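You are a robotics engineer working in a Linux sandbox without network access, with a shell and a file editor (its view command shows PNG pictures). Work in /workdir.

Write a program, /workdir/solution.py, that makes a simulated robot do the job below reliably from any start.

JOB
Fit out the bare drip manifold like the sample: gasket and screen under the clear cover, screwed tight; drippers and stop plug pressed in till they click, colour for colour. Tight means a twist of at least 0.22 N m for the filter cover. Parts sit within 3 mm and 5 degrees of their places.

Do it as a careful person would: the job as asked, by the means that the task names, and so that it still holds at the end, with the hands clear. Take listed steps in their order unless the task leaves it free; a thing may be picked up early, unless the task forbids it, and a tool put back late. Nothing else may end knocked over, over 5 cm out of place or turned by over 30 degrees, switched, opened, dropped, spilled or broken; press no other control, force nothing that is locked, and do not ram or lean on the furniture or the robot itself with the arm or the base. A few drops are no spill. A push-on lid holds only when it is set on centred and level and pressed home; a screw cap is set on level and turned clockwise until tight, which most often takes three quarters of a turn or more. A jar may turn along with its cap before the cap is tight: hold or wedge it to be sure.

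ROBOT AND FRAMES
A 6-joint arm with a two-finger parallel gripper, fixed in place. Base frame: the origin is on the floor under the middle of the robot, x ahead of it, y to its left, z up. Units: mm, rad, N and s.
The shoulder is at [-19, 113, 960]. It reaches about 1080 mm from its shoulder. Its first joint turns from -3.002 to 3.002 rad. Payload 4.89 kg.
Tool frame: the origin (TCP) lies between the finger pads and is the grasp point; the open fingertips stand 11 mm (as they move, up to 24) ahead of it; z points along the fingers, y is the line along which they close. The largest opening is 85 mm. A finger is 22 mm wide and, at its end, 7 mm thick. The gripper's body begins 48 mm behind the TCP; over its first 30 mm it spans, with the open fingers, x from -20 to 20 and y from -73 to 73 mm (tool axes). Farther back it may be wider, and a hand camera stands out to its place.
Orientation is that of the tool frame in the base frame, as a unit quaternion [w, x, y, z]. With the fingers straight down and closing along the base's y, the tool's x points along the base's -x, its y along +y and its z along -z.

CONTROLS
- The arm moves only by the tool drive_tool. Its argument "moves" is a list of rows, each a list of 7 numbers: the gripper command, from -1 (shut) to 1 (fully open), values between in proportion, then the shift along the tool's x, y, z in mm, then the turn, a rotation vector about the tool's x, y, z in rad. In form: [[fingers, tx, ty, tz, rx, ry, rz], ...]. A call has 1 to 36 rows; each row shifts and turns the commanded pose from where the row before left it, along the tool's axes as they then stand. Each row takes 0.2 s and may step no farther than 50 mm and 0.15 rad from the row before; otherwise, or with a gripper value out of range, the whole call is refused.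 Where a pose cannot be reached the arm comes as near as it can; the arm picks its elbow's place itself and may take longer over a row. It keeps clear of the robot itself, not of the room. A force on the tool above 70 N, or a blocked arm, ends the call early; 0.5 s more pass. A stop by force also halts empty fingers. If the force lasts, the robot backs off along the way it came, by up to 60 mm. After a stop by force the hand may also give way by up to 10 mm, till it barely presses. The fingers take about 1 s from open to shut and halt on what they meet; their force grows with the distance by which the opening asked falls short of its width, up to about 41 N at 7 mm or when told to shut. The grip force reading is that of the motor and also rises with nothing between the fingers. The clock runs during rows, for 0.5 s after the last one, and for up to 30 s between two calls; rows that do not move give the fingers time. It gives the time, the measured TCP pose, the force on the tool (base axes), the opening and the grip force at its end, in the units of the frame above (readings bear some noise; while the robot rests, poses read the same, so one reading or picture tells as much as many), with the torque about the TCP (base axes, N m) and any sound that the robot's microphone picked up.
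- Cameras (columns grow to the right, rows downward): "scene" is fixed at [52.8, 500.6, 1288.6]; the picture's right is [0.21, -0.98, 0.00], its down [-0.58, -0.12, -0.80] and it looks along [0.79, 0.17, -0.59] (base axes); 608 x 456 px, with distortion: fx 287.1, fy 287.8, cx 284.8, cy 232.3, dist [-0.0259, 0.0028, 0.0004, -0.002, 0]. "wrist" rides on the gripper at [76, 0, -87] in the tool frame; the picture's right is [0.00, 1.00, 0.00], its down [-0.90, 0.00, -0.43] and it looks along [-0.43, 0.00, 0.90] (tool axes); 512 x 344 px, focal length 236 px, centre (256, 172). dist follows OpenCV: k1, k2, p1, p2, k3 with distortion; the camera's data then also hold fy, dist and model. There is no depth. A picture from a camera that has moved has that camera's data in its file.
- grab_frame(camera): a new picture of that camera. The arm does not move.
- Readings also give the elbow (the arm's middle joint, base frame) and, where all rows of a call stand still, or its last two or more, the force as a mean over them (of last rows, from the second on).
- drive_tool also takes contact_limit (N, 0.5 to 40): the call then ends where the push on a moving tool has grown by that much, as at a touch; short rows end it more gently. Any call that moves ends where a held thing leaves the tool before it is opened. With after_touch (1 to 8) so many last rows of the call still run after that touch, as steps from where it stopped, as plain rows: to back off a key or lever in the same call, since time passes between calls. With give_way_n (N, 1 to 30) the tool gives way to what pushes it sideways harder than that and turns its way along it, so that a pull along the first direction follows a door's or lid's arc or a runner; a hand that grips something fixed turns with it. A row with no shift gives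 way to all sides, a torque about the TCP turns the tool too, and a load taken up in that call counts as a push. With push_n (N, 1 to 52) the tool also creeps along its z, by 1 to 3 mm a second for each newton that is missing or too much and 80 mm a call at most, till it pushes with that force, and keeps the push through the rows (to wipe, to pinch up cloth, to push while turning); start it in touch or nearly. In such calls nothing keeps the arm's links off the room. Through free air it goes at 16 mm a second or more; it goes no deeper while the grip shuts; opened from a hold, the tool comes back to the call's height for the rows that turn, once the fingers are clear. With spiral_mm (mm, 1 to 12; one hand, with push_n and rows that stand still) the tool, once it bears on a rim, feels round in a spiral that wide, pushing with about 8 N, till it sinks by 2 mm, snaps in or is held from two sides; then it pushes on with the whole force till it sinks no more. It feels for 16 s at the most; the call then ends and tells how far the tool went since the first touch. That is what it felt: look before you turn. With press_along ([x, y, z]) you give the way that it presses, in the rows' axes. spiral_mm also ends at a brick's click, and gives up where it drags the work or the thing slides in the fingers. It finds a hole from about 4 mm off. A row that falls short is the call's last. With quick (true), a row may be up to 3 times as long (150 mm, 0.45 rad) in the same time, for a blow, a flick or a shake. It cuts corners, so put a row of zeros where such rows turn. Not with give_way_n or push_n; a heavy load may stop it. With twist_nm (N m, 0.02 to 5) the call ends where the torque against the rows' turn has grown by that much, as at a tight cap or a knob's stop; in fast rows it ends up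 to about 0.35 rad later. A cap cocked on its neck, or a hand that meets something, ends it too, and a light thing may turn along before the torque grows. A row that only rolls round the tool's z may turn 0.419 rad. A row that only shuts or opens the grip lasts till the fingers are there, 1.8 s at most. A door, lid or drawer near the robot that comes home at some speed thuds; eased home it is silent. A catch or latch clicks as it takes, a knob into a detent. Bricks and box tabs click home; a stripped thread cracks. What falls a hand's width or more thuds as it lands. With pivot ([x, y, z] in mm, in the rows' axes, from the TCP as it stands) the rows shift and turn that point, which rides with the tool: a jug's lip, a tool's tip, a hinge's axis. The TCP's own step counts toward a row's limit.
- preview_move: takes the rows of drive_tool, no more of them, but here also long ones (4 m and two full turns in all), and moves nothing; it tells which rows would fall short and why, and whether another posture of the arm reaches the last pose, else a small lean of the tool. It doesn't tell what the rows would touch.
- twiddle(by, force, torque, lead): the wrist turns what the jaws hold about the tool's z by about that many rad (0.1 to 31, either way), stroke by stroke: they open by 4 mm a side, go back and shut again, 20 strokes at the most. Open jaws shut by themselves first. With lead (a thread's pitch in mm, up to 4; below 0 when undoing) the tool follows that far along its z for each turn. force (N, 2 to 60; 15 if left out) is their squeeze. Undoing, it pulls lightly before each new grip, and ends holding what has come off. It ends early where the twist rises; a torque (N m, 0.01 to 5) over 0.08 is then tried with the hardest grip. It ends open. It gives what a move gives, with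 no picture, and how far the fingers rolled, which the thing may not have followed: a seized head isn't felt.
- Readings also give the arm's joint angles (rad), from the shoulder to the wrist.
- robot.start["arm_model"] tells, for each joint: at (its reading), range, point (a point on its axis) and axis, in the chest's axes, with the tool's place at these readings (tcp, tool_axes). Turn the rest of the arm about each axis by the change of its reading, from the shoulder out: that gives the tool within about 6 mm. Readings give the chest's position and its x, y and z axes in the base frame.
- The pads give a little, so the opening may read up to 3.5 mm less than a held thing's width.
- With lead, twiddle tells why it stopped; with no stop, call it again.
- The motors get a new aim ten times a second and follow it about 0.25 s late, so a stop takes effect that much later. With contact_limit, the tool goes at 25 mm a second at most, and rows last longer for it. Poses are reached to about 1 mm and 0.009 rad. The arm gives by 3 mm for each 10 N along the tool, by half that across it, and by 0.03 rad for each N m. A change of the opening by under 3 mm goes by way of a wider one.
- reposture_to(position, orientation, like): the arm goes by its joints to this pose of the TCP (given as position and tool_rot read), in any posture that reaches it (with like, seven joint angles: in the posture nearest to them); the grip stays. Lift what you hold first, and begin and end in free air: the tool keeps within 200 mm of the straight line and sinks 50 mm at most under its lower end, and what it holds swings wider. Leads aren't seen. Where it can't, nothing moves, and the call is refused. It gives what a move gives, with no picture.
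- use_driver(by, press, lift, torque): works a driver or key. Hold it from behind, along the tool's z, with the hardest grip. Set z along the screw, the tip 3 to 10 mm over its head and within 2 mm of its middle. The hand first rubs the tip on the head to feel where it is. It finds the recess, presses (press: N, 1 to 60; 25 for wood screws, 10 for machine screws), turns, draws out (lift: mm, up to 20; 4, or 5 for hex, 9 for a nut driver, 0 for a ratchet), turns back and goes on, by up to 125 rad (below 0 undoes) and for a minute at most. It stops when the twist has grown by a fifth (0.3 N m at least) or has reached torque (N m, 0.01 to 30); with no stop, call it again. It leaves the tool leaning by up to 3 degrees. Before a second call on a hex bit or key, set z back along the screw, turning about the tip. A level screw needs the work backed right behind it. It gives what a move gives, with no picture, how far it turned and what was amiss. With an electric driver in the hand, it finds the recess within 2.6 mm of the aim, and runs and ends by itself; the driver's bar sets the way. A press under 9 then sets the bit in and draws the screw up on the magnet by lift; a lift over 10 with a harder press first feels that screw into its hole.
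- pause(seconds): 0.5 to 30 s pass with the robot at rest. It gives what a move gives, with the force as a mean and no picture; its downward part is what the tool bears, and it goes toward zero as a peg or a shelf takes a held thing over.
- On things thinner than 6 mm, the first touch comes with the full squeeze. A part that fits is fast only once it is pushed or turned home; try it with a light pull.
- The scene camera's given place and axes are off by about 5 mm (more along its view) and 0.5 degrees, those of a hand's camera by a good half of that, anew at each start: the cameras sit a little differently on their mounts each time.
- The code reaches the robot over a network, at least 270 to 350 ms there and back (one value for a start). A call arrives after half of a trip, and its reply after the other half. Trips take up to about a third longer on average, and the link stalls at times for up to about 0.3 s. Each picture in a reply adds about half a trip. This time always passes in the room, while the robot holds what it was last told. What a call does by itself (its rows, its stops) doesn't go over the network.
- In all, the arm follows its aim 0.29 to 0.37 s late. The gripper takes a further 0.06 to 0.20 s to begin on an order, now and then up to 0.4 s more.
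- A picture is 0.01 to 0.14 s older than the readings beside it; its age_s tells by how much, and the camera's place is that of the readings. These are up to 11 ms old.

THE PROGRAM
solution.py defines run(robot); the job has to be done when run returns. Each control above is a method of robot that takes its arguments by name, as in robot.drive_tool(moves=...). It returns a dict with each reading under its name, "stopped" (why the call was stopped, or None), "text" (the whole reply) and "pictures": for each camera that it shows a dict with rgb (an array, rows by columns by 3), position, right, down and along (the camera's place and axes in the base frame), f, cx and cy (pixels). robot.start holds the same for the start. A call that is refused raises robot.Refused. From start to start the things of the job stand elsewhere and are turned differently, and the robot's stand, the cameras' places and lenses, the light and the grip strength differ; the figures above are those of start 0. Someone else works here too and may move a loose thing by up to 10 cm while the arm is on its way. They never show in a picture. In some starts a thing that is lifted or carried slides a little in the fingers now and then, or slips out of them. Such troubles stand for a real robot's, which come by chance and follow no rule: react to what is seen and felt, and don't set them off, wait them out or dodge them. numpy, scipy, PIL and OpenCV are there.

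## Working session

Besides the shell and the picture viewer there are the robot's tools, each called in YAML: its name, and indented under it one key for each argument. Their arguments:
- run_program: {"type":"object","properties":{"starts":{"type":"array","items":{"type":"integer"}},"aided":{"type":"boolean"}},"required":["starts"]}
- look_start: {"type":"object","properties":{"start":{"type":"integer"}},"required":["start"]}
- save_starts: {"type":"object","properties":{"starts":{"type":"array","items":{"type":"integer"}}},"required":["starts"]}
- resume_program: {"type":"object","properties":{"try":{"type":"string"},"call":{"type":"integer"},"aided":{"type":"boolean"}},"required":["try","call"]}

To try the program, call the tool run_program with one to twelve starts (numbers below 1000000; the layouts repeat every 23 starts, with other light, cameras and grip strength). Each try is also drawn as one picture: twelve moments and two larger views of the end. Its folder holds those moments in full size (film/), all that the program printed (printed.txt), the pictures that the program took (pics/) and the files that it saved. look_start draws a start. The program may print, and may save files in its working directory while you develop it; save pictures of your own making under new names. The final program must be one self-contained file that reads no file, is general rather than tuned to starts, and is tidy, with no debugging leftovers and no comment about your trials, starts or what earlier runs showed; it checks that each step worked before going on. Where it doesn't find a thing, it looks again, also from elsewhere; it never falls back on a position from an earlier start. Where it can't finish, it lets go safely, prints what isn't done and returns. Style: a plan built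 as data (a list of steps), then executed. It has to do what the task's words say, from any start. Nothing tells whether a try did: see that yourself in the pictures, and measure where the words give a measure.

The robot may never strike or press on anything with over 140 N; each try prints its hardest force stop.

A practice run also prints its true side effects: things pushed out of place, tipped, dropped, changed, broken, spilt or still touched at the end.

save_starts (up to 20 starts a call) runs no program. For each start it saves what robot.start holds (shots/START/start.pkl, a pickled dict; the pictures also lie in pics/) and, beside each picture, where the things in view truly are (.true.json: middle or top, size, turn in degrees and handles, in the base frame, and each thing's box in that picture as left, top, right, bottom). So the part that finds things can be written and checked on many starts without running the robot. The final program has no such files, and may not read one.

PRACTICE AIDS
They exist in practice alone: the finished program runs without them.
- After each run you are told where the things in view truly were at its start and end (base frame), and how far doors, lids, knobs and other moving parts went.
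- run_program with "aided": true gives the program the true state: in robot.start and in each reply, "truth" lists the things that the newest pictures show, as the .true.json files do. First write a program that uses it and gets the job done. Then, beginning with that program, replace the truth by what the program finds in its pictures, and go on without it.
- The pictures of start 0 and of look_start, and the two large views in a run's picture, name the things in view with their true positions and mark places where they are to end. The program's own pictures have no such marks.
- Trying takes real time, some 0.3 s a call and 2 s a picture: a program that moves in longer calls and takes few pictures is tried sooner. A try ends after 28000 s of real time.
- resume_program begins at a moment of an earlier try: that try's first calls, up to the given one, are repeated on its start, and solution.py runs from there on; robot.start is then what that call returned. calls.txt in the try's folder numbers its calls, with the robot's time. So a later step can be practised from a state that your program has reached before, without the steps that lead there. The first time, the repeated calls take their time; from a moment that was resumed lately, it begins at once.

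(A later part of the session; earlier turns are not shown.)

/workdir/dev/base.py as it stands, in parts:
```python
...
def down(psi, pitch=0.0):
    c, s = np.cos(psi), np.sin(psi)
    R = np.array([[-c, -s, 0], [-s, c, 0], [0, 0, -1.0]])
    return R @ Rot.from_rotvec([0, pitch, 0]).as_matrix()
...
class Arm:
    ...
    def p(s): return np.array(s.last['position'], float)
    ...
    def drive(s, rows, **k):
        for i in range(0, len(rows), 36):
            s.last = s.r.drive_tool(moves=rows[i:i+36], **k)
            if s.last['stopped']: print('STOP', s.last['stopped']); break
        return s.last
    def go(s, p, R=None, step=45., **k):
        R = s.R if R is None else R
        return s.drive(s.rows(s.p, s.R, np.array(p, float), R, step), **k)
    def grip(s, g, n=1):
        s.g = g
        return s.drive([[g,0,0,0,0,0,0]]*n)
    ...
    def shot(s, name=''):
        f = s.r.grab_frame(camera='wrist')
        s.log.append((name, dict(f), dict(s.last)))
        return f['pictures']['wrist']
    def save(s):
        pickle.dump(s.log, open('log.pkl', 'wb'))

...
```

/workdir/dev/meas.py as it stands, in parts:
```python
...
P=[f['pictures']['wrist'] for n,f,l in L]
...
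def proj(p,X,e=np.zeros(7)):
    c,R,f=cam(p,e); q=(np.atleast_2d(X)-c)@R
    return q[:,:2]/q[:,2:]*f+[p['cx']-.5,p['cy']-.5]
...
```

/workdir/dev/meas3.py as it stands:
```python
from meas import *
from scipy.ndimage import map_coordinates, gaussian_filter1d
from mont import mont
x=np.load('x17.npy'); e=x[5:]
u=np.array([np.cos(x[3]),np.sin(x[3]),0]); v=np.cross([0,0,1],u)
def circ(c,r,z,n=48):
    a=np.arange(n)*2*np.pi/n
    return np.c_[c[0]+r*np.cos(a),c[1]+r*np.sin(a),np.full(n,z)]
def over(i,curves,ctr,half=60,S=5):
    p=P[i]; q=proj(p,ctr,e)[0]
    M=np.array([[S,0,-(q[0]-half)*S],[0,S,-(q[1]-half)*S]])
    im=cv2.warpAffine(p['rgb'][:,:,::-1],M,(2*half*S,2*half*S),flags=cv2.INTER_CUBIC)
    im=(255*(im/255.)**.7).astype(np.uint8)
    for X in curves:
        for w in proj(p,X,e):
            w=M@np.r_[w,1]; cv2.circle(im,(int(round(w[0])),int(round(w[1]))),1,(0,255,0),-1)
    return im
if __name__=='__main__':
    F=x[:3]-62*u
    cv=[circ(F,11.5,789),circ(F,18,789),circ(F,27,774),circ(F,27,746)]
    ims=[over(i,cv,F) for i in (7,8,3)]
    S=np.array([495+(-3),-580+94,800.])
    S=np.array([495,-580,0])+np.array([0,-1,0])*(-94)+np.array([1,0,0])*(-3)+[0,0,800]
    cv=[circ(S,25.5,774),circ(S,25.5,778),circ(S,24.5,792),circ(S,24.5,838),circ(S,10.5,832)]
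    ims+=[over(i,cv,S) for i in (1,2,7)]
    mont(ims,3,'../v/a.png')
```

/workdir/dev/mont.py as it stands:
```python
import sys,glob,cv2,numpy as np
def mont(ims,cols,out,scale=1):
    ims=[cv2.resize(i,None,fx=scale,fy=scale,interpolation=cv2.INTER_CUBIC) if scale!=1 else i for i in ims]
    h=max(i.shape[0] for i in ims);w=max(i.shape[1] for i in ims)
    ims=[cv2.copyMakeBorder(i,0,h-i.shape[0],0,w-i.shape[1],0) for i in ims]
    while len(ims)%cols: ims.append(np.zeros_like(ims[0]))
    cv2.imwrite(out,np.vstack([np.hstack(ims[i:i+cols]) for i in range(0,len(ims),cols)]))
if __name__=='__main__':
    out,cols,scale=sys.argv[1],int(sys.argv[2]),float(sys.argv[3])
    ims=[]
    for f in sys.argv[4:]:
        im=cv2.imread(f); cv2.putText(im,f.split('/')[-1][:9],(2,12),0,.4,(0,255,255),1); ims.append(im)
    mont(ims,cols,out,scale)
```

View /workdir/v/a.png

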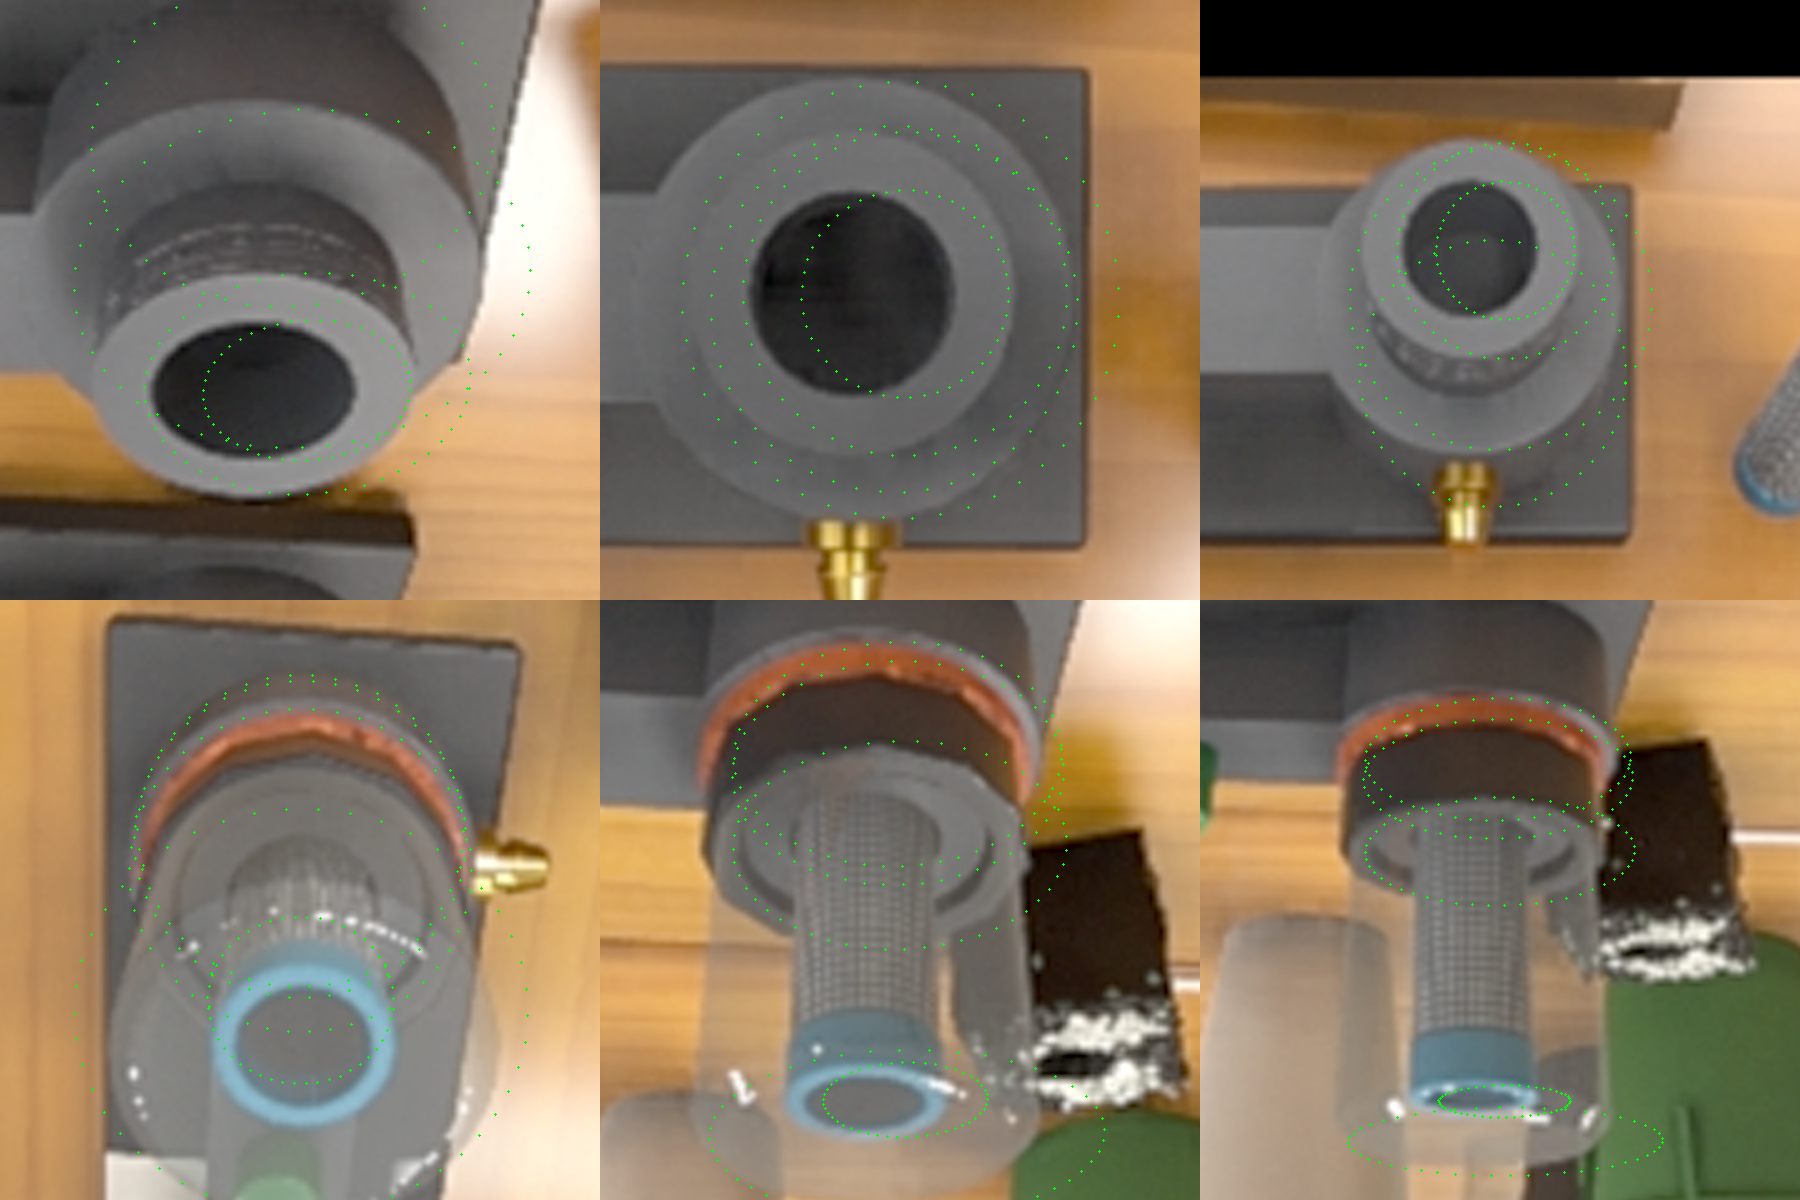

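```bash
cd /workdir/dev; cat > meas4.py <<'EOF'
from meas3 import *
def edges(p,X,Xn,w):
    q=proj(p,X,e); t=proj(p,Xn,e)-q; t/=np.linalg.norm(t,axis=1)[:,None]; n=np.c_[t[:,1],-t[:,0]]
    s=np.arange(-w-1,w+1.01,.25); pts=q[:,None]+s[None,:,None]*n[:,None]
    im=p['rgb'].astype(float)
    pr=np.stack([map_coordinates(im[...,c],[pts[...,1],pts[...,0]],order=1) for c in range(3)],-1)
    g=np.linalg.norm(gaussian_filter1d(pr,2,axis=1,order=1),axis=2)[:,4:-4]*4; s=s[4:-4]
    k=g.argmax(1); ok=(k>0)&(k<len(s)-1)&(g.max(1)>4)&(q[:,1]<330)&(q[:,1]>3)&(q[:,0]>3)&(q[:,0]<508)
    return q+s[k][:,None]*n,n,ok
def fitc(views,c,r,z,fixz=False):
    x=np.array([c[0],c[1],r,z],float)
    def pts(x,d=0):
        a=np.arange(64)*2*np.pi/64+d
        return np.c_[x[0]+x[2]*np.cos(a),x[1]+x[2]*np.sin(a),np.full(64,z if fixz else x[3])]
    for w in (3,2,1.5):
        O=[(i,*edges(P[i],pts(x),pts(x,.01),w)) for i in views]
        f=lambda x:np.concatenate([((proj(P[i],pts(x),e)-q)*n).sum(1)[ok] for i,q,n,ok in O])
        s=least_squares(f,x,loss='cauchy',f_scale=.4);x=s.x
    return x.round(2),len(s.fun),np.median(abs(s.fun)).round(2)
F=x[:3]-56*u
r=fitc((3,6,7,8,15),F,11.5,789);print('bore',r,(r[0][:2]-x[:2])@u[:2],(r[0][:2]-x[:2])@v[:2])
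print('neck',fitc((3,6,7,8,15),F,18,789))
print('housing',fitc((3,6,7,8,15),F,27,774))
print('port',fitc((3,5,6,7,8),x[:3],3.5,774))
print('gasket o',fitc((8,9,10,11),[303,-379],25.5,756))
print('gasket i',fitc((8,9,10,11),[303,-379],19.5,756))
print('screen o',fitc((3,7,8,11,12),[389,-428],10.5,798))
print('screen i',fitc((3,7,8,11,12),[389,-428],8,798))
print('sscreen o',fitc((1,2,3),[492,-492],10.5,832))
print('collar o',fitc((13,14),[561,-346],24,756))
print('collar i',fitc((13,14),[561,-346],18.5,756))
print('drip',fitc((8,11,15,16),[303,-508],8,768))
def rect(c,u,a,b,d,z):
    v=np.cross([0,0,1],u); t=np.linspace(0,1,30)[:,None]
    C=[c+a*u-d*v,c+b*u-d*v,c+b*u+d*v,c+a*u+d*v]
    X=np.vstack([C[i]+(C[(i+1)%4]-C[i])*t for i in range(4)]);X[:,2]=z;return X
ims=[over(i,[rect(F,u,-36,212,35,746),rect(F,u,25,212,13,774)],c,100,3) for i,c in ((6,F+150*u),(8,F),(5,F+180*u))]
C=[561,-346,770]
ims+=[over(14,[circ(C,24.5,740),circ(C,24.5,755),circ(C,24.5,800)],C)]
C=[283,-763,760]
ims+=[over(18,[circ(C,3,740,12),circ(C,8,750,24),circ(C,8,764,24),circ(C,2,776,12)],C,30,10)]
C=[303,-379,750]
ims+=[over(10,[circ(C,25.5,756),circ(C,19.5,756),circ(C,25.5,752)],C)]
mont(ims,3,'../v/a.png')
EOF
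python3 meas4.py
```

```text
bore (array([ 376.87, -496.8 ,   11.34,  789.07]), 320, np.float64(0.25)) -56.040666366630276 -0.060817487784784685
neck (array([ 376.89, -496.85,   17.98,  789.08]), 296, np.float64(0.26))
housing (array([ 376.88, -496.94,   27.64,  773.59]), 239, np.float64(0.27))
port (array([ 380.82, -552.64,    3.58,  773.68]), 320, np.float64(0.02))
gasket o (array([ 303.88, -380.51,   25.5 ,  756.2 ]), 247, np.float64(0.24))
gasket i (array([ 303.79, -380.5 ,   18.76,  756.23]), 256, np.float64(0.24))
screen o (array([ 388.97, -428.05,    9.1 ,  797.97]), 258, np.float64(0.29))
screen i (array([ 389.49, -429.49,    7.84,  798.13]), 320, np.float64(0.25))
sscreen o (array([ 491.51, -492.26,    9.15,  832.22]), 161, np.float64(0.26))
collar o (array([ 561.58, -347.13,   23.94,  753.89]), 114, np.float64(0.35))
collar i (array([ 561.33, -346.36,   18.48,  754.34]), 120, np.float64(0.25))
drip (array([ 303.65, -509.34,    7.68,  767.43]), 233, np.float64(0.25))
```

View /workdir/v/a.png

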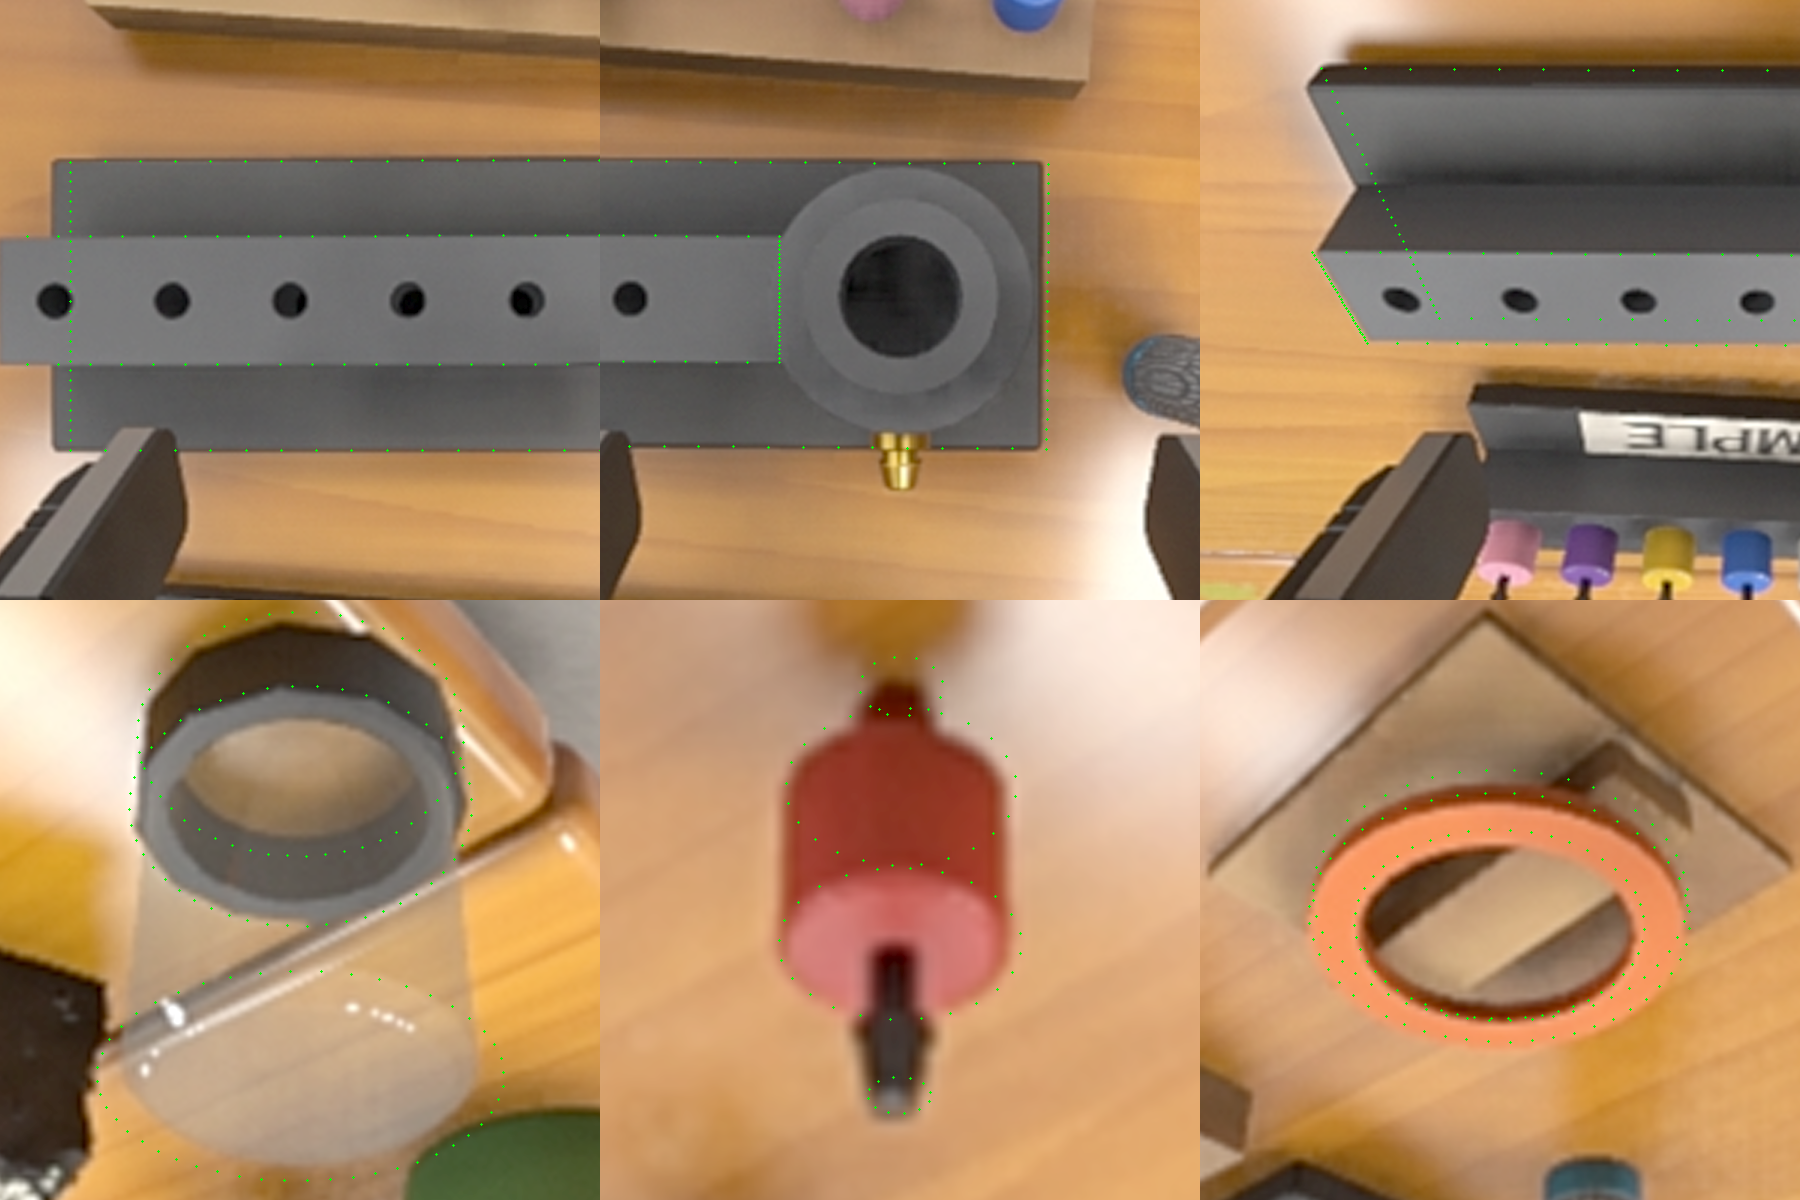

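```bash
cd /workdir; cat dev/base.py > solution.py; cat >> solution.py <<'EOF'

def brief(tag, r):
    skip = ('joint angles', 'elbow', 'chest', 'joints allow')
    print(tag, '|', ' | '.join(l for l in r['text'].split('\n') if not l.startswith(skip)))
def run(robot):
    a = Arm(robot)
    T = robot.start['truth']
    def get(n): return [t for t in T if t['name'] == n]
    y = np.radians(-86); u = np.array([np.cos(y), np.sin(y), 0])
    F = np.array([376.9, -496.8, 0]); Z = np.array([0, 0, 1.])
    R = down(y + np.pi)
    R = down(y)
    G = np.array([303.5, -379.5, 0])
    brief('go', a.go(G + 860 * Z, R))
    for i in range(3): brief('still', a.drive([[1, 0, 0, 0, 0, 0, 0]]))
    brief('dz', a.drive([[1, 0, 0, 10, 0, 0, 0]]))
    brief('dx', a.drive([[1, 1, 0, 0, 0, 0, 0]]))
    brief('dx', a.drive([[1, 1, 0, 0, 0, 0, 0]]))
    brief('dx', a.drive([[1, -2, 0, 0, 0, 0, 0]]))
    def to(p, R=R, **k):
        a.go(p, R); a.drive([[a.g, 0, 0, 0, 0, 0, 0]] * 2); a.go(p, R); a.drive([[a.g, 0, 0, 0, 0, 0, 0]] * 2)
        print('   err', (a.p - p).round(2))
    W = lambda w: w / 42.5 - 1
    # finger length by touch
    for w in (0, 16, 30, 51, 85):
        a.grip(W(w)); to(np.array([440, -380, 780.]))
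        brief('touch %d' % w, a.drive([[a.g, 0, 0, 2, 0, 0, 0]] * 20, contact_limit=3))
        a.go(a.p + 20 * Z)
    a.go(a.p + 60 * Z)
    a.grip(W(66)); to(G + 800 * Z); a.shot('g'); to(G + 768 * Z)
    brief('grip', a.grip(W(47))); brief('grip', a.grip(W(47), 3)); a.shot('g held')
    a.go(a.p + 60 * Z); to(F + 825 * Z); a.shot('g over')
    brief('down', a.drive([[a.g, 0, 0, 2, 0, 0, 0]] * 20, contact_limit=4)); a.shot('g down')
    brief('open', a.grip(W(62))); a.go(a.p + 60 * Z); a.shot('g done')
    S = np.array([389.3, -428.7, 0])
    a.grip(W(45)); a.go(S + 860 * Z); to(S + 802 * Z); a.shot('s')
    brief('grip', a.grip(W(15))); brief('grip', a.grip(W(15), 3))
    a.go(a.p + 70 * Z); to(F + 862 * Z); a.shot('s over')
    brief('down', a.drive([[a.g, 0, 0, 2, 0, 0, 0]] * 20, contact_limit=4)); a.shot('s down')
    brief('open', a.grip(W(45))); a.go(a.p + 60 * Z); a.shot('s done')
    C = np.array([561.4, -346.5, 0])
    a.grip(W(75)); a.go(C + 890 * Z); to(C + 790 * Z); a.shot('c')
    brief('grip', a.grip(-1)); brief('grip', a.grip(-1, 3))
    a.go(a.p + 110 * Z); to(F + 900 * Z); a.shot('c over'); to(F + 848 * Z); a.shot('c over')
    brief('down', a.drive([[a.g, 0, 0, 2, 0, 0, 0]] * 20, contact_limit=5)); a.shot('c down')
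    print(a.last.get('truth'))
    a.last = robot.twiddle(by=12, force=30, torque=0.3, lead=3); brief('tw', a.last); a.shot('c tw')
    a.g = 1; a.grip(1); a.go(a.p + 60 * Z); a.shot('c done')
    D = np.array([303.4, -580.5, 0])
    a.grip(W(30)); a.go(D + 890 * Z); to(D + 781 * Z); a.shot('d')
    brief('grip', a.grip(-1)); brief('grip', a.grip(-1, 3))
    a.go(a.p + 60 * Z); to(F + 152 * u + 840 * Z); to(F + 152 * u + 815 * Z); a.shot('d over')
    for i in range(18):
        brief('down', a.drive([[a.g, 0, 0, 1.5, 0, 0, 0]]))
        if a.last['force'][2] > 35: break
    a.shot('d down')
    a.grip(W(30)); a.go(a.p + 60 * Z); a.shot('d done')
    a.save()
EOF
```

```text
(no output)
```

run_program:
  starts: [17]
  aided: true

```text
start 17: the program ran to its end; ended at 275 s after 156 calls; force stops 0; side effects: none; picture: runs/005_start17/film.png
truly, at the start (base frame, mm): bare drip manifold middle [386.0, -585.0, 764.0], turned -86.0 degrees; gasket middle [303.0, -379.0, 754.0], turned -174.0 degrees; filter screen middle [389.0, -428.0, 769.0], turned -121.0 degrees; filter cover middle [561.0, -346.0, 770.0], turned -154.0 degrees; dripper middle [303.0, -580.0, 762.0], turned 180.0 degrees; dripper middle [283.0, -763.0, 758.0], turned 42.0 degrees; stop plug middle [328.0, -823.0, 752.0], turned 16.0 degrees; dripper middle [303.0, -472.0, 762.0], turned 180.0 degrees; dripper middle [261.0, -518.0, 758.0], turned 88.0 degrees; dripper middle [303.0, -616.0, 762.0], turned 180.0 degrees; dripper middle [303.0, -508.0, 762.0], turned 180.0 degrees; dripper holder middle [303.0, -580.0, 747.0], turned -90.0 degrees; sample drip manifold middle [495.0, -580.0, 789.0], turned -90.0 degrees; gasket rest middle [303.0, -379.0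, 746.0], turned -84.0 degrees; mouldy soil block middle [570.0, -440.0, 761.0], turned -160.0 degrees
truly, at the end (base frame, mm): bare drip manifold middle [385.0, -584.0, 764.0], turned -86.0 degrees; filter screen middle [365.0, -398.0, 750.0], turned -27.0 degrees; filter cover middle [376.0, -495.0, 810.0], turned -122.0 degrees; dripper middle [391.0, -650.0, 792.0], turned 177.0 degrees; dripper middle [283.0, -763.0, 758.0], turned 42.0 degrees; dripper middle [303.0, -616.0, 762.0], turned -180.0 degrees; dripper holder middle [303.0, -580.0, 747.0], turned -90.0 degrees; sample drip manifold middle [495.0, -580.0, 789.0], turned -90.0 degrees; mouldy soil block middle [570.0, -440.0, 761.0], turned -160.0 degrees; gasket rest middle [302.0, -379.0, 746.0], turned -85.0 degrees; vermiculite cup middle [700.0, -530.0, 783.0], turned 180.0 degrees; seed dish middle [720.0, -690.0, 753.0], turned 180.0 degrees; plastic plant pot middle [710.0, -390.0, 785.0], turned 180.0 degrees
.5 | grip_force: 32.6
down | t: 255.1 | position: [390.7, -648.1, 810.4] | tool_rot: [0.0, 0.682, 0.731, 0.0] | force: [-0.4, 1.1, 9.6] | moment: [0.0, 0.01, 0.0] | gripper_width: 15.5 | grip_force: 32.3
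down | t: 256.3 | position: [390.7, -648.6, 810.4] | tool_rot: [0.001, 0.682, 0.731, -0.001] | force: [-0.1, 0.4, 10.9] | moment: [0.03, -0.04, 0.01] | gripper_width: 15.5 | grip_force: 32.8
down | t: 257.5 | position: [390.5, -649.1, 810.3] | tool_rot: [0.002, 0.682, 0.731, 0.001] | force: [1.0, 1.3, 14.5] | moment: [0.07, -0.03, -0.02] | gripper_width: 15.5 | grip_force: 32.6
down | t: 258.8 | position: [390.3, -649.3, 810.3] | tool_rot: [0.002, 0.682, 0.731, -0.001] | force: [0.1, 1.3, 15.9] | moment: [0.01, 0.02, 0.06] | gripper_width: 15.5 | grip_force: 32.8
down | t: 259.9 | position: [390.5, -649.1, 810.2] | tool_rot: [0.004, 0.682, 0.731, -0.002] | force: [-0.8, -0.1, 19.2] | moment: [0.01, 0.0, 0.02] | gripper_width: 15.5 | grip_force: 33.5
down | t: 261.2 | position: [390.7, -649.0, 810.2] | tool_rot: [0.004, 0.682, 0.731, -0.002] | force: [-0.5, 0.1, 22.6] | moment: [0.03, -0.01, 0.01] | gripper_width: 15.5 | grip_force: 32.7
down | t: 262.4 | position: [390.6, -649.9, 809.8] | tool_rot: [0.004, 0.682, 0.731, -0.002] | force: [-0.3, 0.9, 24.4] | moment: [0.06, -0.03, -0.03] | gripper_width: 15.5 | grip_force: 33.3
down | t: 263.8 | position: [390.8, -650.7, 809.0] | tool_rot: [0.005, 0.682, 0.731, -0.003] | force: [-0.3, -0.2, 26.5] | moment: [-0.03, 0.04, 0.04] | gripper_width: 15.5 | grip_force: 33.1
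down | t: 264.9 | position: [391.0, -650.9, 808.6] | tool_rot: [0.006, 0.682, 0.731, -0.004] | force: [-1.5, -1.8, 26.7] | moment: [-0.04, 0.04, 0.02] | gripper_width: 15.5 | grip_force: 32.6
down | t: 266.2 | position: [391.1, -651.1, 807.4] | tool_rot: [0.006, 0.682, 0.731, -0.004] | force: [-0.4, -1.8, 27.6] | moment: [-0.02, 0.04, -0.01] | gripper_width: 15.5 | grip_force: 33.4
down | t: 267.4 | position: [391.1, -651.2, 806.9] | tool_rot: [0.008, 0.682, 0.731, -0.003] | force: [0.8, -2.8, 28.7] | moment: [-0.09, -0.07, 0.0] | gripper_width: 15.5 | grip_force: 32.5
down | t: 268.7 | position: [390.9, -650.6, 804.3] | tool_rot: [0.008, 0.682, 0.731, -0.003] | force: [1.0, -1.8, 27.7] | moment: [-0.03, -0.08, 0.01] | gripper_width: 15.5 | grip_force: 32.8
down | t: 269.9 | position: [390.4, -650.2, 803.8] | tool_rot: [0.006, 0.682, 0.731, -0.003] | force: [0.2, -0.6, 27.3] | moment: [-0.04, -0.03, -0.03] | gripper_width: 15.5 | grip_force: 32.6
```

```bash
cd /workdir; cut -c1-330 runs/005_start17/printed.txt | sed 's/tool_rot/q/; s/position/p/; s/gripper_width/w/; s/grip_force/gf/' | head -75; F=(runs/005_start17/pics/*_wrist.png); python3 dev/mont.py v/a.png 4 0.95 ${F[@]:1}
```

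```text
go | t: 3.1 | p: [302.6, -380.0, 861.4] | q: [0.001, 0.681, 0.732, -0.002] | force: [-0.6, 0.1, 0.5] | moment: [0.0, 0.0, 0.01] | w: 85.0 | gf: 0.0
still | t: 4.2 | p: [302.6, -379.9, 861.4] | q: [0.0, 0.681, 0.733, -0.001] | force: [-0.1, 0.1, 0.9] | mean force: [-0.25, 0.13, 0.1] | moment: [0.02, 0.02, -0.02] | w: 85.0 | gf: 0.1
still | t: 5.5 | p: [302.6, -379.9, 861.4] | q: [0.0, 0.681, 0.733, -0.001] | force: [0.5, -0.6, 0.0] | mean force: [0.03, 0.11, -0.03] | moment: [0.0, 0.02, 0.01] | w: 85.0 | gf: 0.1
still | t: 6.7 | p: [302.6, -379.9, 861.4] | q: [0.0, 0.681, 0.733, -0.001] | force: [-0.6, -0.1, 0.8] | mean force: [0.03, 0.06, -0.04] | moment: [-0.01, -0.02, 0.02] | w: 85.0 | gf: 0.1
dz | t: 7.8 | p: [303.5, -379.7, 850.2] | q: [0.0, 0.681, 0.733, -0.001] | force: [0.2, -0.1, 0.1] | moment: [0.0, -0.04, -0.03] | w: 85.0 | gf: 0.1
dx | t: 9.0 | p: [302.6, -379.9, 849.5] | q: [0.0, 0.681, 0.733, -0.001] | force: [-0.4, -0.5, -0.7] | moment: [0.02, -0.01, 0.03] | w: 85.0 | gf: 0.0
dx | t: 10.3 | p: [302.8, -378.3, 849.6] | q: [0.0, 0.681, 0.733, -0.001] | force: [-0.5, 0.5, 0.4] | moment: [0.0, -0.02, 0.0] | w: 85.0 | gf: 0.1
dx | t: 11.5 | p: [301.9, -380.4, 849.6] | q: [0.0, 0.681, 0.733, -0.001] | force: [0.8, 0.6, 1.1] | moment: [0.01, -0.01, -0.01] | w: 85.0 | gf: 0.0
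   err [-0.1  0.4 -0.3]
STOP stopped in row 10: the force on the tool changed by as much as was asked; the commanded pose now lies on the row's line, as far along as the tool got
touch 0 | t: 22.6 | p: [440.1, -379.4, 763.8] | q: [-0.001, 0.682, 0.731, -0.001] | force: [-0.4, 0.1, 1.0] | moment: [-0.01, -0.01, -0.03] | w: 0.0 | gf: 25.1 | stopped in row 10: the force on the tool changed by as much as was asked; the commanded pose now lies on the row's line, as far along 
   err [ 0.   0.7 -1.1]
STOP stopped in row 9: the force on the tool changed by as much as was asked; the commanded pose now lies on the row's line, as far along as the tool got
touch 16 | t: 33.3 | p: [441.2, -379.1, 764.3] | q: [0.002, 0.682, 0.731, 0.003] | force: [1.0, -0.4, 0.6] | moment: [0.01, -0.01, 0.01] | w: 16.1 | gf: 0.0 | stopped in row 9: the force on the tool changed by as much as was asked; the commanded pose now lies on the row's line, as far along as t
   err [ 0.3 -1.2  0.8]
STOP stopped in row 10: the force on the tool changed by as much as was asked; the commanded pose now lies on the row's line, as far along as the tool got
touch 30 | t: 44.1 | p: [440.0, -381.4, 763.4] | q: [-0.001, 0.682, 0.731, -0.001] | force: [0.0, -0.3, 0.5] | moment: [0.01, 0.01, -0.02] | w: 29.9 | gf: 0.1 | stopped in row 10: the force on the tool changed by as much as was asked; the commanded pose now lies on the row's line, as far along a
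   err [-0.1  0.  -0.2]
STOP stopped in row 11: the force on the tool changed by as much as was asked; the commanded pose now lies on the row's line, as far along as the tool got
touch 51 | t: 55.3 | p: [440.9, -379.7, 761.0] | q: [0.002, 0.682, 0.731, 0.002] | force: [0.7, 0.1, 0.8] | moment: [0.0, 0.02, 0.01] | w: 50.8 | gf: 0.0 | stopped in row 11: the force on the tool changed by as much as was asked; the commanded pose now lies on the row's line, as far along as the
   err [-0.2  0.1  0.4]
STOP stopped in row 17: the force on the tool changed by as much as was asked; the commanded pose now lies on the row's line, as far along as the tool got
touch 85 | t: 67.8 | p: [441.0, -381.5, 751.0] | q: [0.0, 0.681, 0.732, 0.0] | force: [-0.4, 0.1, 1.2] | moment: [-0.01, -0.05, 0.0] | w: 85.0 | gf: 0.9 | stopped in row 17: the force on the tool changed by as much as was asked; the commanded pose now lies on the row's line, as far along as the 
   err [-1.1 -0.7  1.6]
   err [ 0.1 -0.7  0.4]
grip | t: 86.2 | p: [303.6, -380.2, 768.5] | q: [-0.002, 0.681, 0.732, -0.002] | force: [0.7, 0.6, 0.2] | mean force: [0.03, 0.02, 0.18] | moment: [0.02, 0.02, 0.02] | w: 51.2 | gf: 15.7
grip | t: 87.8 | p: [303.6, -380.2, 768.5] | q: [-0.002, 0.681, 0.732, -0.002] | force: [-0.4, 1.0, 0.0] | mean force: [0.08, -0.08, -0.02] | moment: [-0.02, 0.02, -0.02] | w: 51.2 | gf: 16.2
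   err [-1.3 -0.8 -0.3]
STOP stopped in row 12: the force on the tool changed by as much as was asked; the commanded pose now lies on the row's line, as far along as the tool got
down | t: 99.1 | p: [378.3, -496.3, 805.6] | q: [0.0, 0.681, 0.732, -0.001] | force: [-0.1, 0.1, 0.7] | moment: [0.01, 0.04, -0.01] | w: 51.2 | gf: 15.1 | stopped in row 12: the force on the tool changed by as much as was asked; the commanded pose now lies on the row's line, as far along as the 
open | t: 101.0 | p: [378.3, -496.4, 805.6] | q: [-0.003, 0.681, 0.732, 0.002] | force: [-0.6, 0.3, -0.9] | mean force: [-0.03, -0.02, 0.15] | moment: [-0.02, 0.02, 0.04] | w: 62.0 | gf: 0.2
   err [0.3 0.1 0.5]
grip | t: 114.2 | p: [389.6, -428.6, 802.5] | q: [0.002, 0.681, 0.732, -0.002] | force: [-1.3, 0.0, 0.3] | mean force: [-0.05, 0.03, 0.02] | moment: [0.0, 0.0, 0.02] | w: 20.6 | gf: 24.7
grip | t: 115.8 | p: [389.6, -428.6, 802.5] | q: [0.002, 0.681, 0.732, -0.002] | force: [-1.1, -0.3, -0.1] | mean force: [0.11, -0.1, 0.08] | moment: [0.01, -0.04, -0.07] | w: 20.6 | gf: 24.1
   err [ 0.4 -0.6  1.3]
STOP stopped in row 9: the force on the tool changed by as much as was asked; the commanded pose now lies on the row's line, as far along as the tool got
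down | t: 125.7 | p: [378.1, -498.3, 851.5] | q: [-0.001, 0.681, 0.732, 0.001] | force: [0.4, 0.3, 0.6] | moment: [0.02, -0.03, 0.0] | w: 20.6 | gf: 24.1 | stopped in row 9: the force on the tool changed by as much as was asked; the commanded pose now lies on the row's line, as far along as the 
open | t: 127.7 | p: [379.1, -498.1, 851.3] | q: [-0.001, 0.681, 0.732, 0.001] | force: [-0.6, 0.4, 0.4] | mean force: [-0.02, 0.1, -0.08] | moment: [-0.01, 0.05, 0.02] | w: 45.2 | gf: 0.1
   err [-0.5 -0.9  0.1]
grip | t: 142.0 | p: [560.9, -347.4, 790.2] | q: [-0.002, 0.681, 0.732, 0.001] | force: [-0.1, -0.1, 0.9] | mean force: [0.02, 0.03, 0.07] | moment: [0.01, -0.02, -0.01] | w: 44.0 | gf: 32.6
grip | t: 143.6 | p: [560.9, -347.4, 790.2] | q: [-0.002, 0.681, 0.732, 0.001] | force: [0.6, -0.9, 0.2] | mean force: [-0.09, -0.12, -0.31] | moment: [0.02, -0.05, -0.02] | w: 44.0 | gf: 32.5
   err [-0.9 -0.1 -0.6]
   err [-0.4  0.5 -0.7]
STOP stopped in row 8: the force on the tool changed by as much as was asked; the commanded pose now lies on the row's line, as far along as the tool got
down | t: 160.4 | p: [375.8, -496.0, 834.5] | q: [-0.001, 0.681, 0.732, -0.002] | force: [-0.2, 0.0, 0.9] | moment: [0.0, 0.0, 0.0] | w: 44.0 | gf: 32.2 | stopped in row 8: the force on the tool changed by as much as was asked; the commanded pose now lies on the row's line, as far along as the t
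[{'name': 'bare drip manifold', 'centre': [385.0, -584.0, 764.0], 'size': [248.0, 76.0, 49.0], 'yaw': -86.0, 'tilt': 0, 'foot_top_z': [740.0, 789.0]}, {'name': 'gasket', 'centre': [375.0, -495.0, 776.0], 'size': [51.0, 51.0, 4.0], 'yaw': -171.0, 'tilt': 0, 'foot_top_z': [774.0, 778.0]}, {'name': 'filter screen', 'centre': [365.0
tw | t: 217.3 | p: [375.7, -494.6, 831.1] | q: [-0.003, 0.446, 0.895, -0.002] | force: [-0.7, 0.6, -0.5] | mean force: [-0.06, 0.23, 0.44] | moment: [0.0, 0.0, -0.02] | w: 65.0 | gf: 0.2 | fingers rolled: 12.008 | strokes: 6
   err [-0.3  0.4  0. ]
grip | t: 233.4 | p: [303.1, -580.1, 781.0] | q: [0.0, 0.682, 0.731, 0.0] | force: [0.6, 0.1, -0.8] | mean force: [0.01, 0.05, -0.11] | moment: [-0.01, 0.0, -0.02] | w: 15.5 | gf: 33.2
grip | t: 235.0 | p: [303.1, -580.1, 781.0] | q: [0.0, 0.682, 0.731, 0.0] | force: [0.0, 0.0, 0.0] | mean force: [0.13, -0.07, 0.15] | moment: [0.03, -0.01, 0.0] | w: 15.5 | gf: 32.5
   err [ 1.5  -0.37 -0.4 ]
   err [1.5  0.53 0.2 ]
down | t: 249.0 | p: [389.4, -647.7, 813.5] | q: [0.0, 0.682, 0.731, 0.0] | force: [-0.1, 0.1, 0.3] | moment: [0.03, -0.02, -0.01] | w: 15.5 | gf: 32.7
down | t: 250.3 | p: [389.4, -647.7, 812.5] | q: [0.0, 0.682, 0.731, 0.0] | force: [0.3, 0.1, 0.6] | moment: [-0.04, 0.03, 0.0] | w: 15.5 | gf: 33.0
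down | t: 251.5 | p: [390.5, -647.6, 810.7] | q: [0.0, 0.682, 0.731, 0.0] | force: [-0.2, -0.1, 0.1] | moment: [0.0, 0.0, 0.02] | w: 15.5 | gf: 33.2
down | t: 252.7 | p: [390.5, -647.6, 810.6] | q: [0.0, 0.682, 0.731, 0.0] | force: [-0.4, -0.4, 2.7] | moment: [-0.02, -0.01, -0.01] | w: 15.5 | gf: 32.7
down | t: 253.9 | p: [390.5, -647.6, 810.4] | q: [0.0, 0.682, 0.731, 0.0] | force: [-0.3, 1.0, 4.4] | moment: [0.01, 0.03, -0.01] | w: 15.5 | gf: 32.6
down | t: 255.1 | p: [390.7, -648.1, 810.4] | q: [0.0, 0.682, 0.731, 0.0] | force: [-0.4, 1.1, 9.6] | moment: [0.0, 0.01, 0.0] | w: 15.5 | gf: 32.3
down | t: 256.3 | p: [390.7, -648.6, 810.4] | q: [0.001, 0.682, 0.731, -0.001] | force: [-0.1, 0.4, 10.9] | moment: [0.03, -0.04, 0.01] | w: 15.5 | gf: 32.8
down | t: 257.5 | p: [390.5, -649.1, 810.3] | q: [0.002, 0.682, 0.731, 0.001] | force: [1.0, 1.3, 14.5] | moment: [0.07, -0.03, -0.02] | w: 15.5 | gf: 32.6
down | t: 258.8 | p: [390.3, -649.3, 810.3] | q: [0.002, 0.682, 0.731, -0.001] | force: [0.1, 1.3, 15.9] | moment: [0.01, 0.02, 0.06] | w: 15.5 | gf: 32.8
down | t: 259.9 | p: [390.5, -649.1, 810.2] | q: [0.004, 0.682, 0.731, -0.002] | force: [-0.8, -0.1, 19.2] | moment: [0.01, 0.0, 0.02] | w: 15.5 | gf: 33.5
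down | t: 261.2 | p: [390.7, -649.0, 810.2] | q: [0.004, 0.682, 0.731, -0.002] | force: [-0.5, 0.1, 22.6] | moment: [0.03, -0.01, 0.01] | w: 15.5 | gf: 32.7
down | t: 262.4 | p: [390.6, -649.9, 809.8] | q: [0.004, 0.682, 0.731, -0.002] | force: [-0.3, 0.9, 24.4] | moment: [0.06, -0.03, -0.03] | w: 15.5 | gf: 33.3
down | t: 263.8 | p: [390.8, -650.7, 809.0] | q: [0.005, 0.682, 0.731, -0.003] | force: [-0.3, -0.2, 26.5] | moment: [-0.03, 0.04, 0.04] | w: 15.5 | gf: 33.1
down | t: 264.9 | p: [391.0, -650.9, 808.6] | q: [0.006, 0.682, 0.731, -0.004] | force: [-1.5, -1.8, 26.7] | moment: [-0.04, 0.04, 0.02] | w: 15.5 | gf: 32.6
down | t: 266.2 | p: [391.1, -651.1, 807.4] | q: [0.006, 0.682, 0.731, -0.004] | force: [-0.4, -1.8, 27.6] | moment: [-0.02, 0.04, -0.01] | w: 15.5 | gf: 33.4
down | t: 267.4 | p: [391.1, -651.2, 806.9] | q: [0.008, 0.682, 0.731, -0.003] | force: [0.8, -2.8, 28.7] | moment: [-0.09, -0.07, 0.0] | w: 15.5 | gf: 32.5
down | t: 268.7 | p: [390.9, -650.6, 804.3] | q: [0.008, 0.682, 0.731, -0.003] | force: [1.0, -1.8, 27.7] | moment: [-0.03, -0.08, 0.01] | w: 15.5 | gf: 32.8
down | t: 269.9 | p: [390.4, -650.2, 803.8] | q: [0.006, 0.682, 0.731, -0.003] | force: [0.2, -0.6, 27.3] | moment: [-0.04, -0.03, -0.03] | w: 15.5 | gf: 32.6
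```

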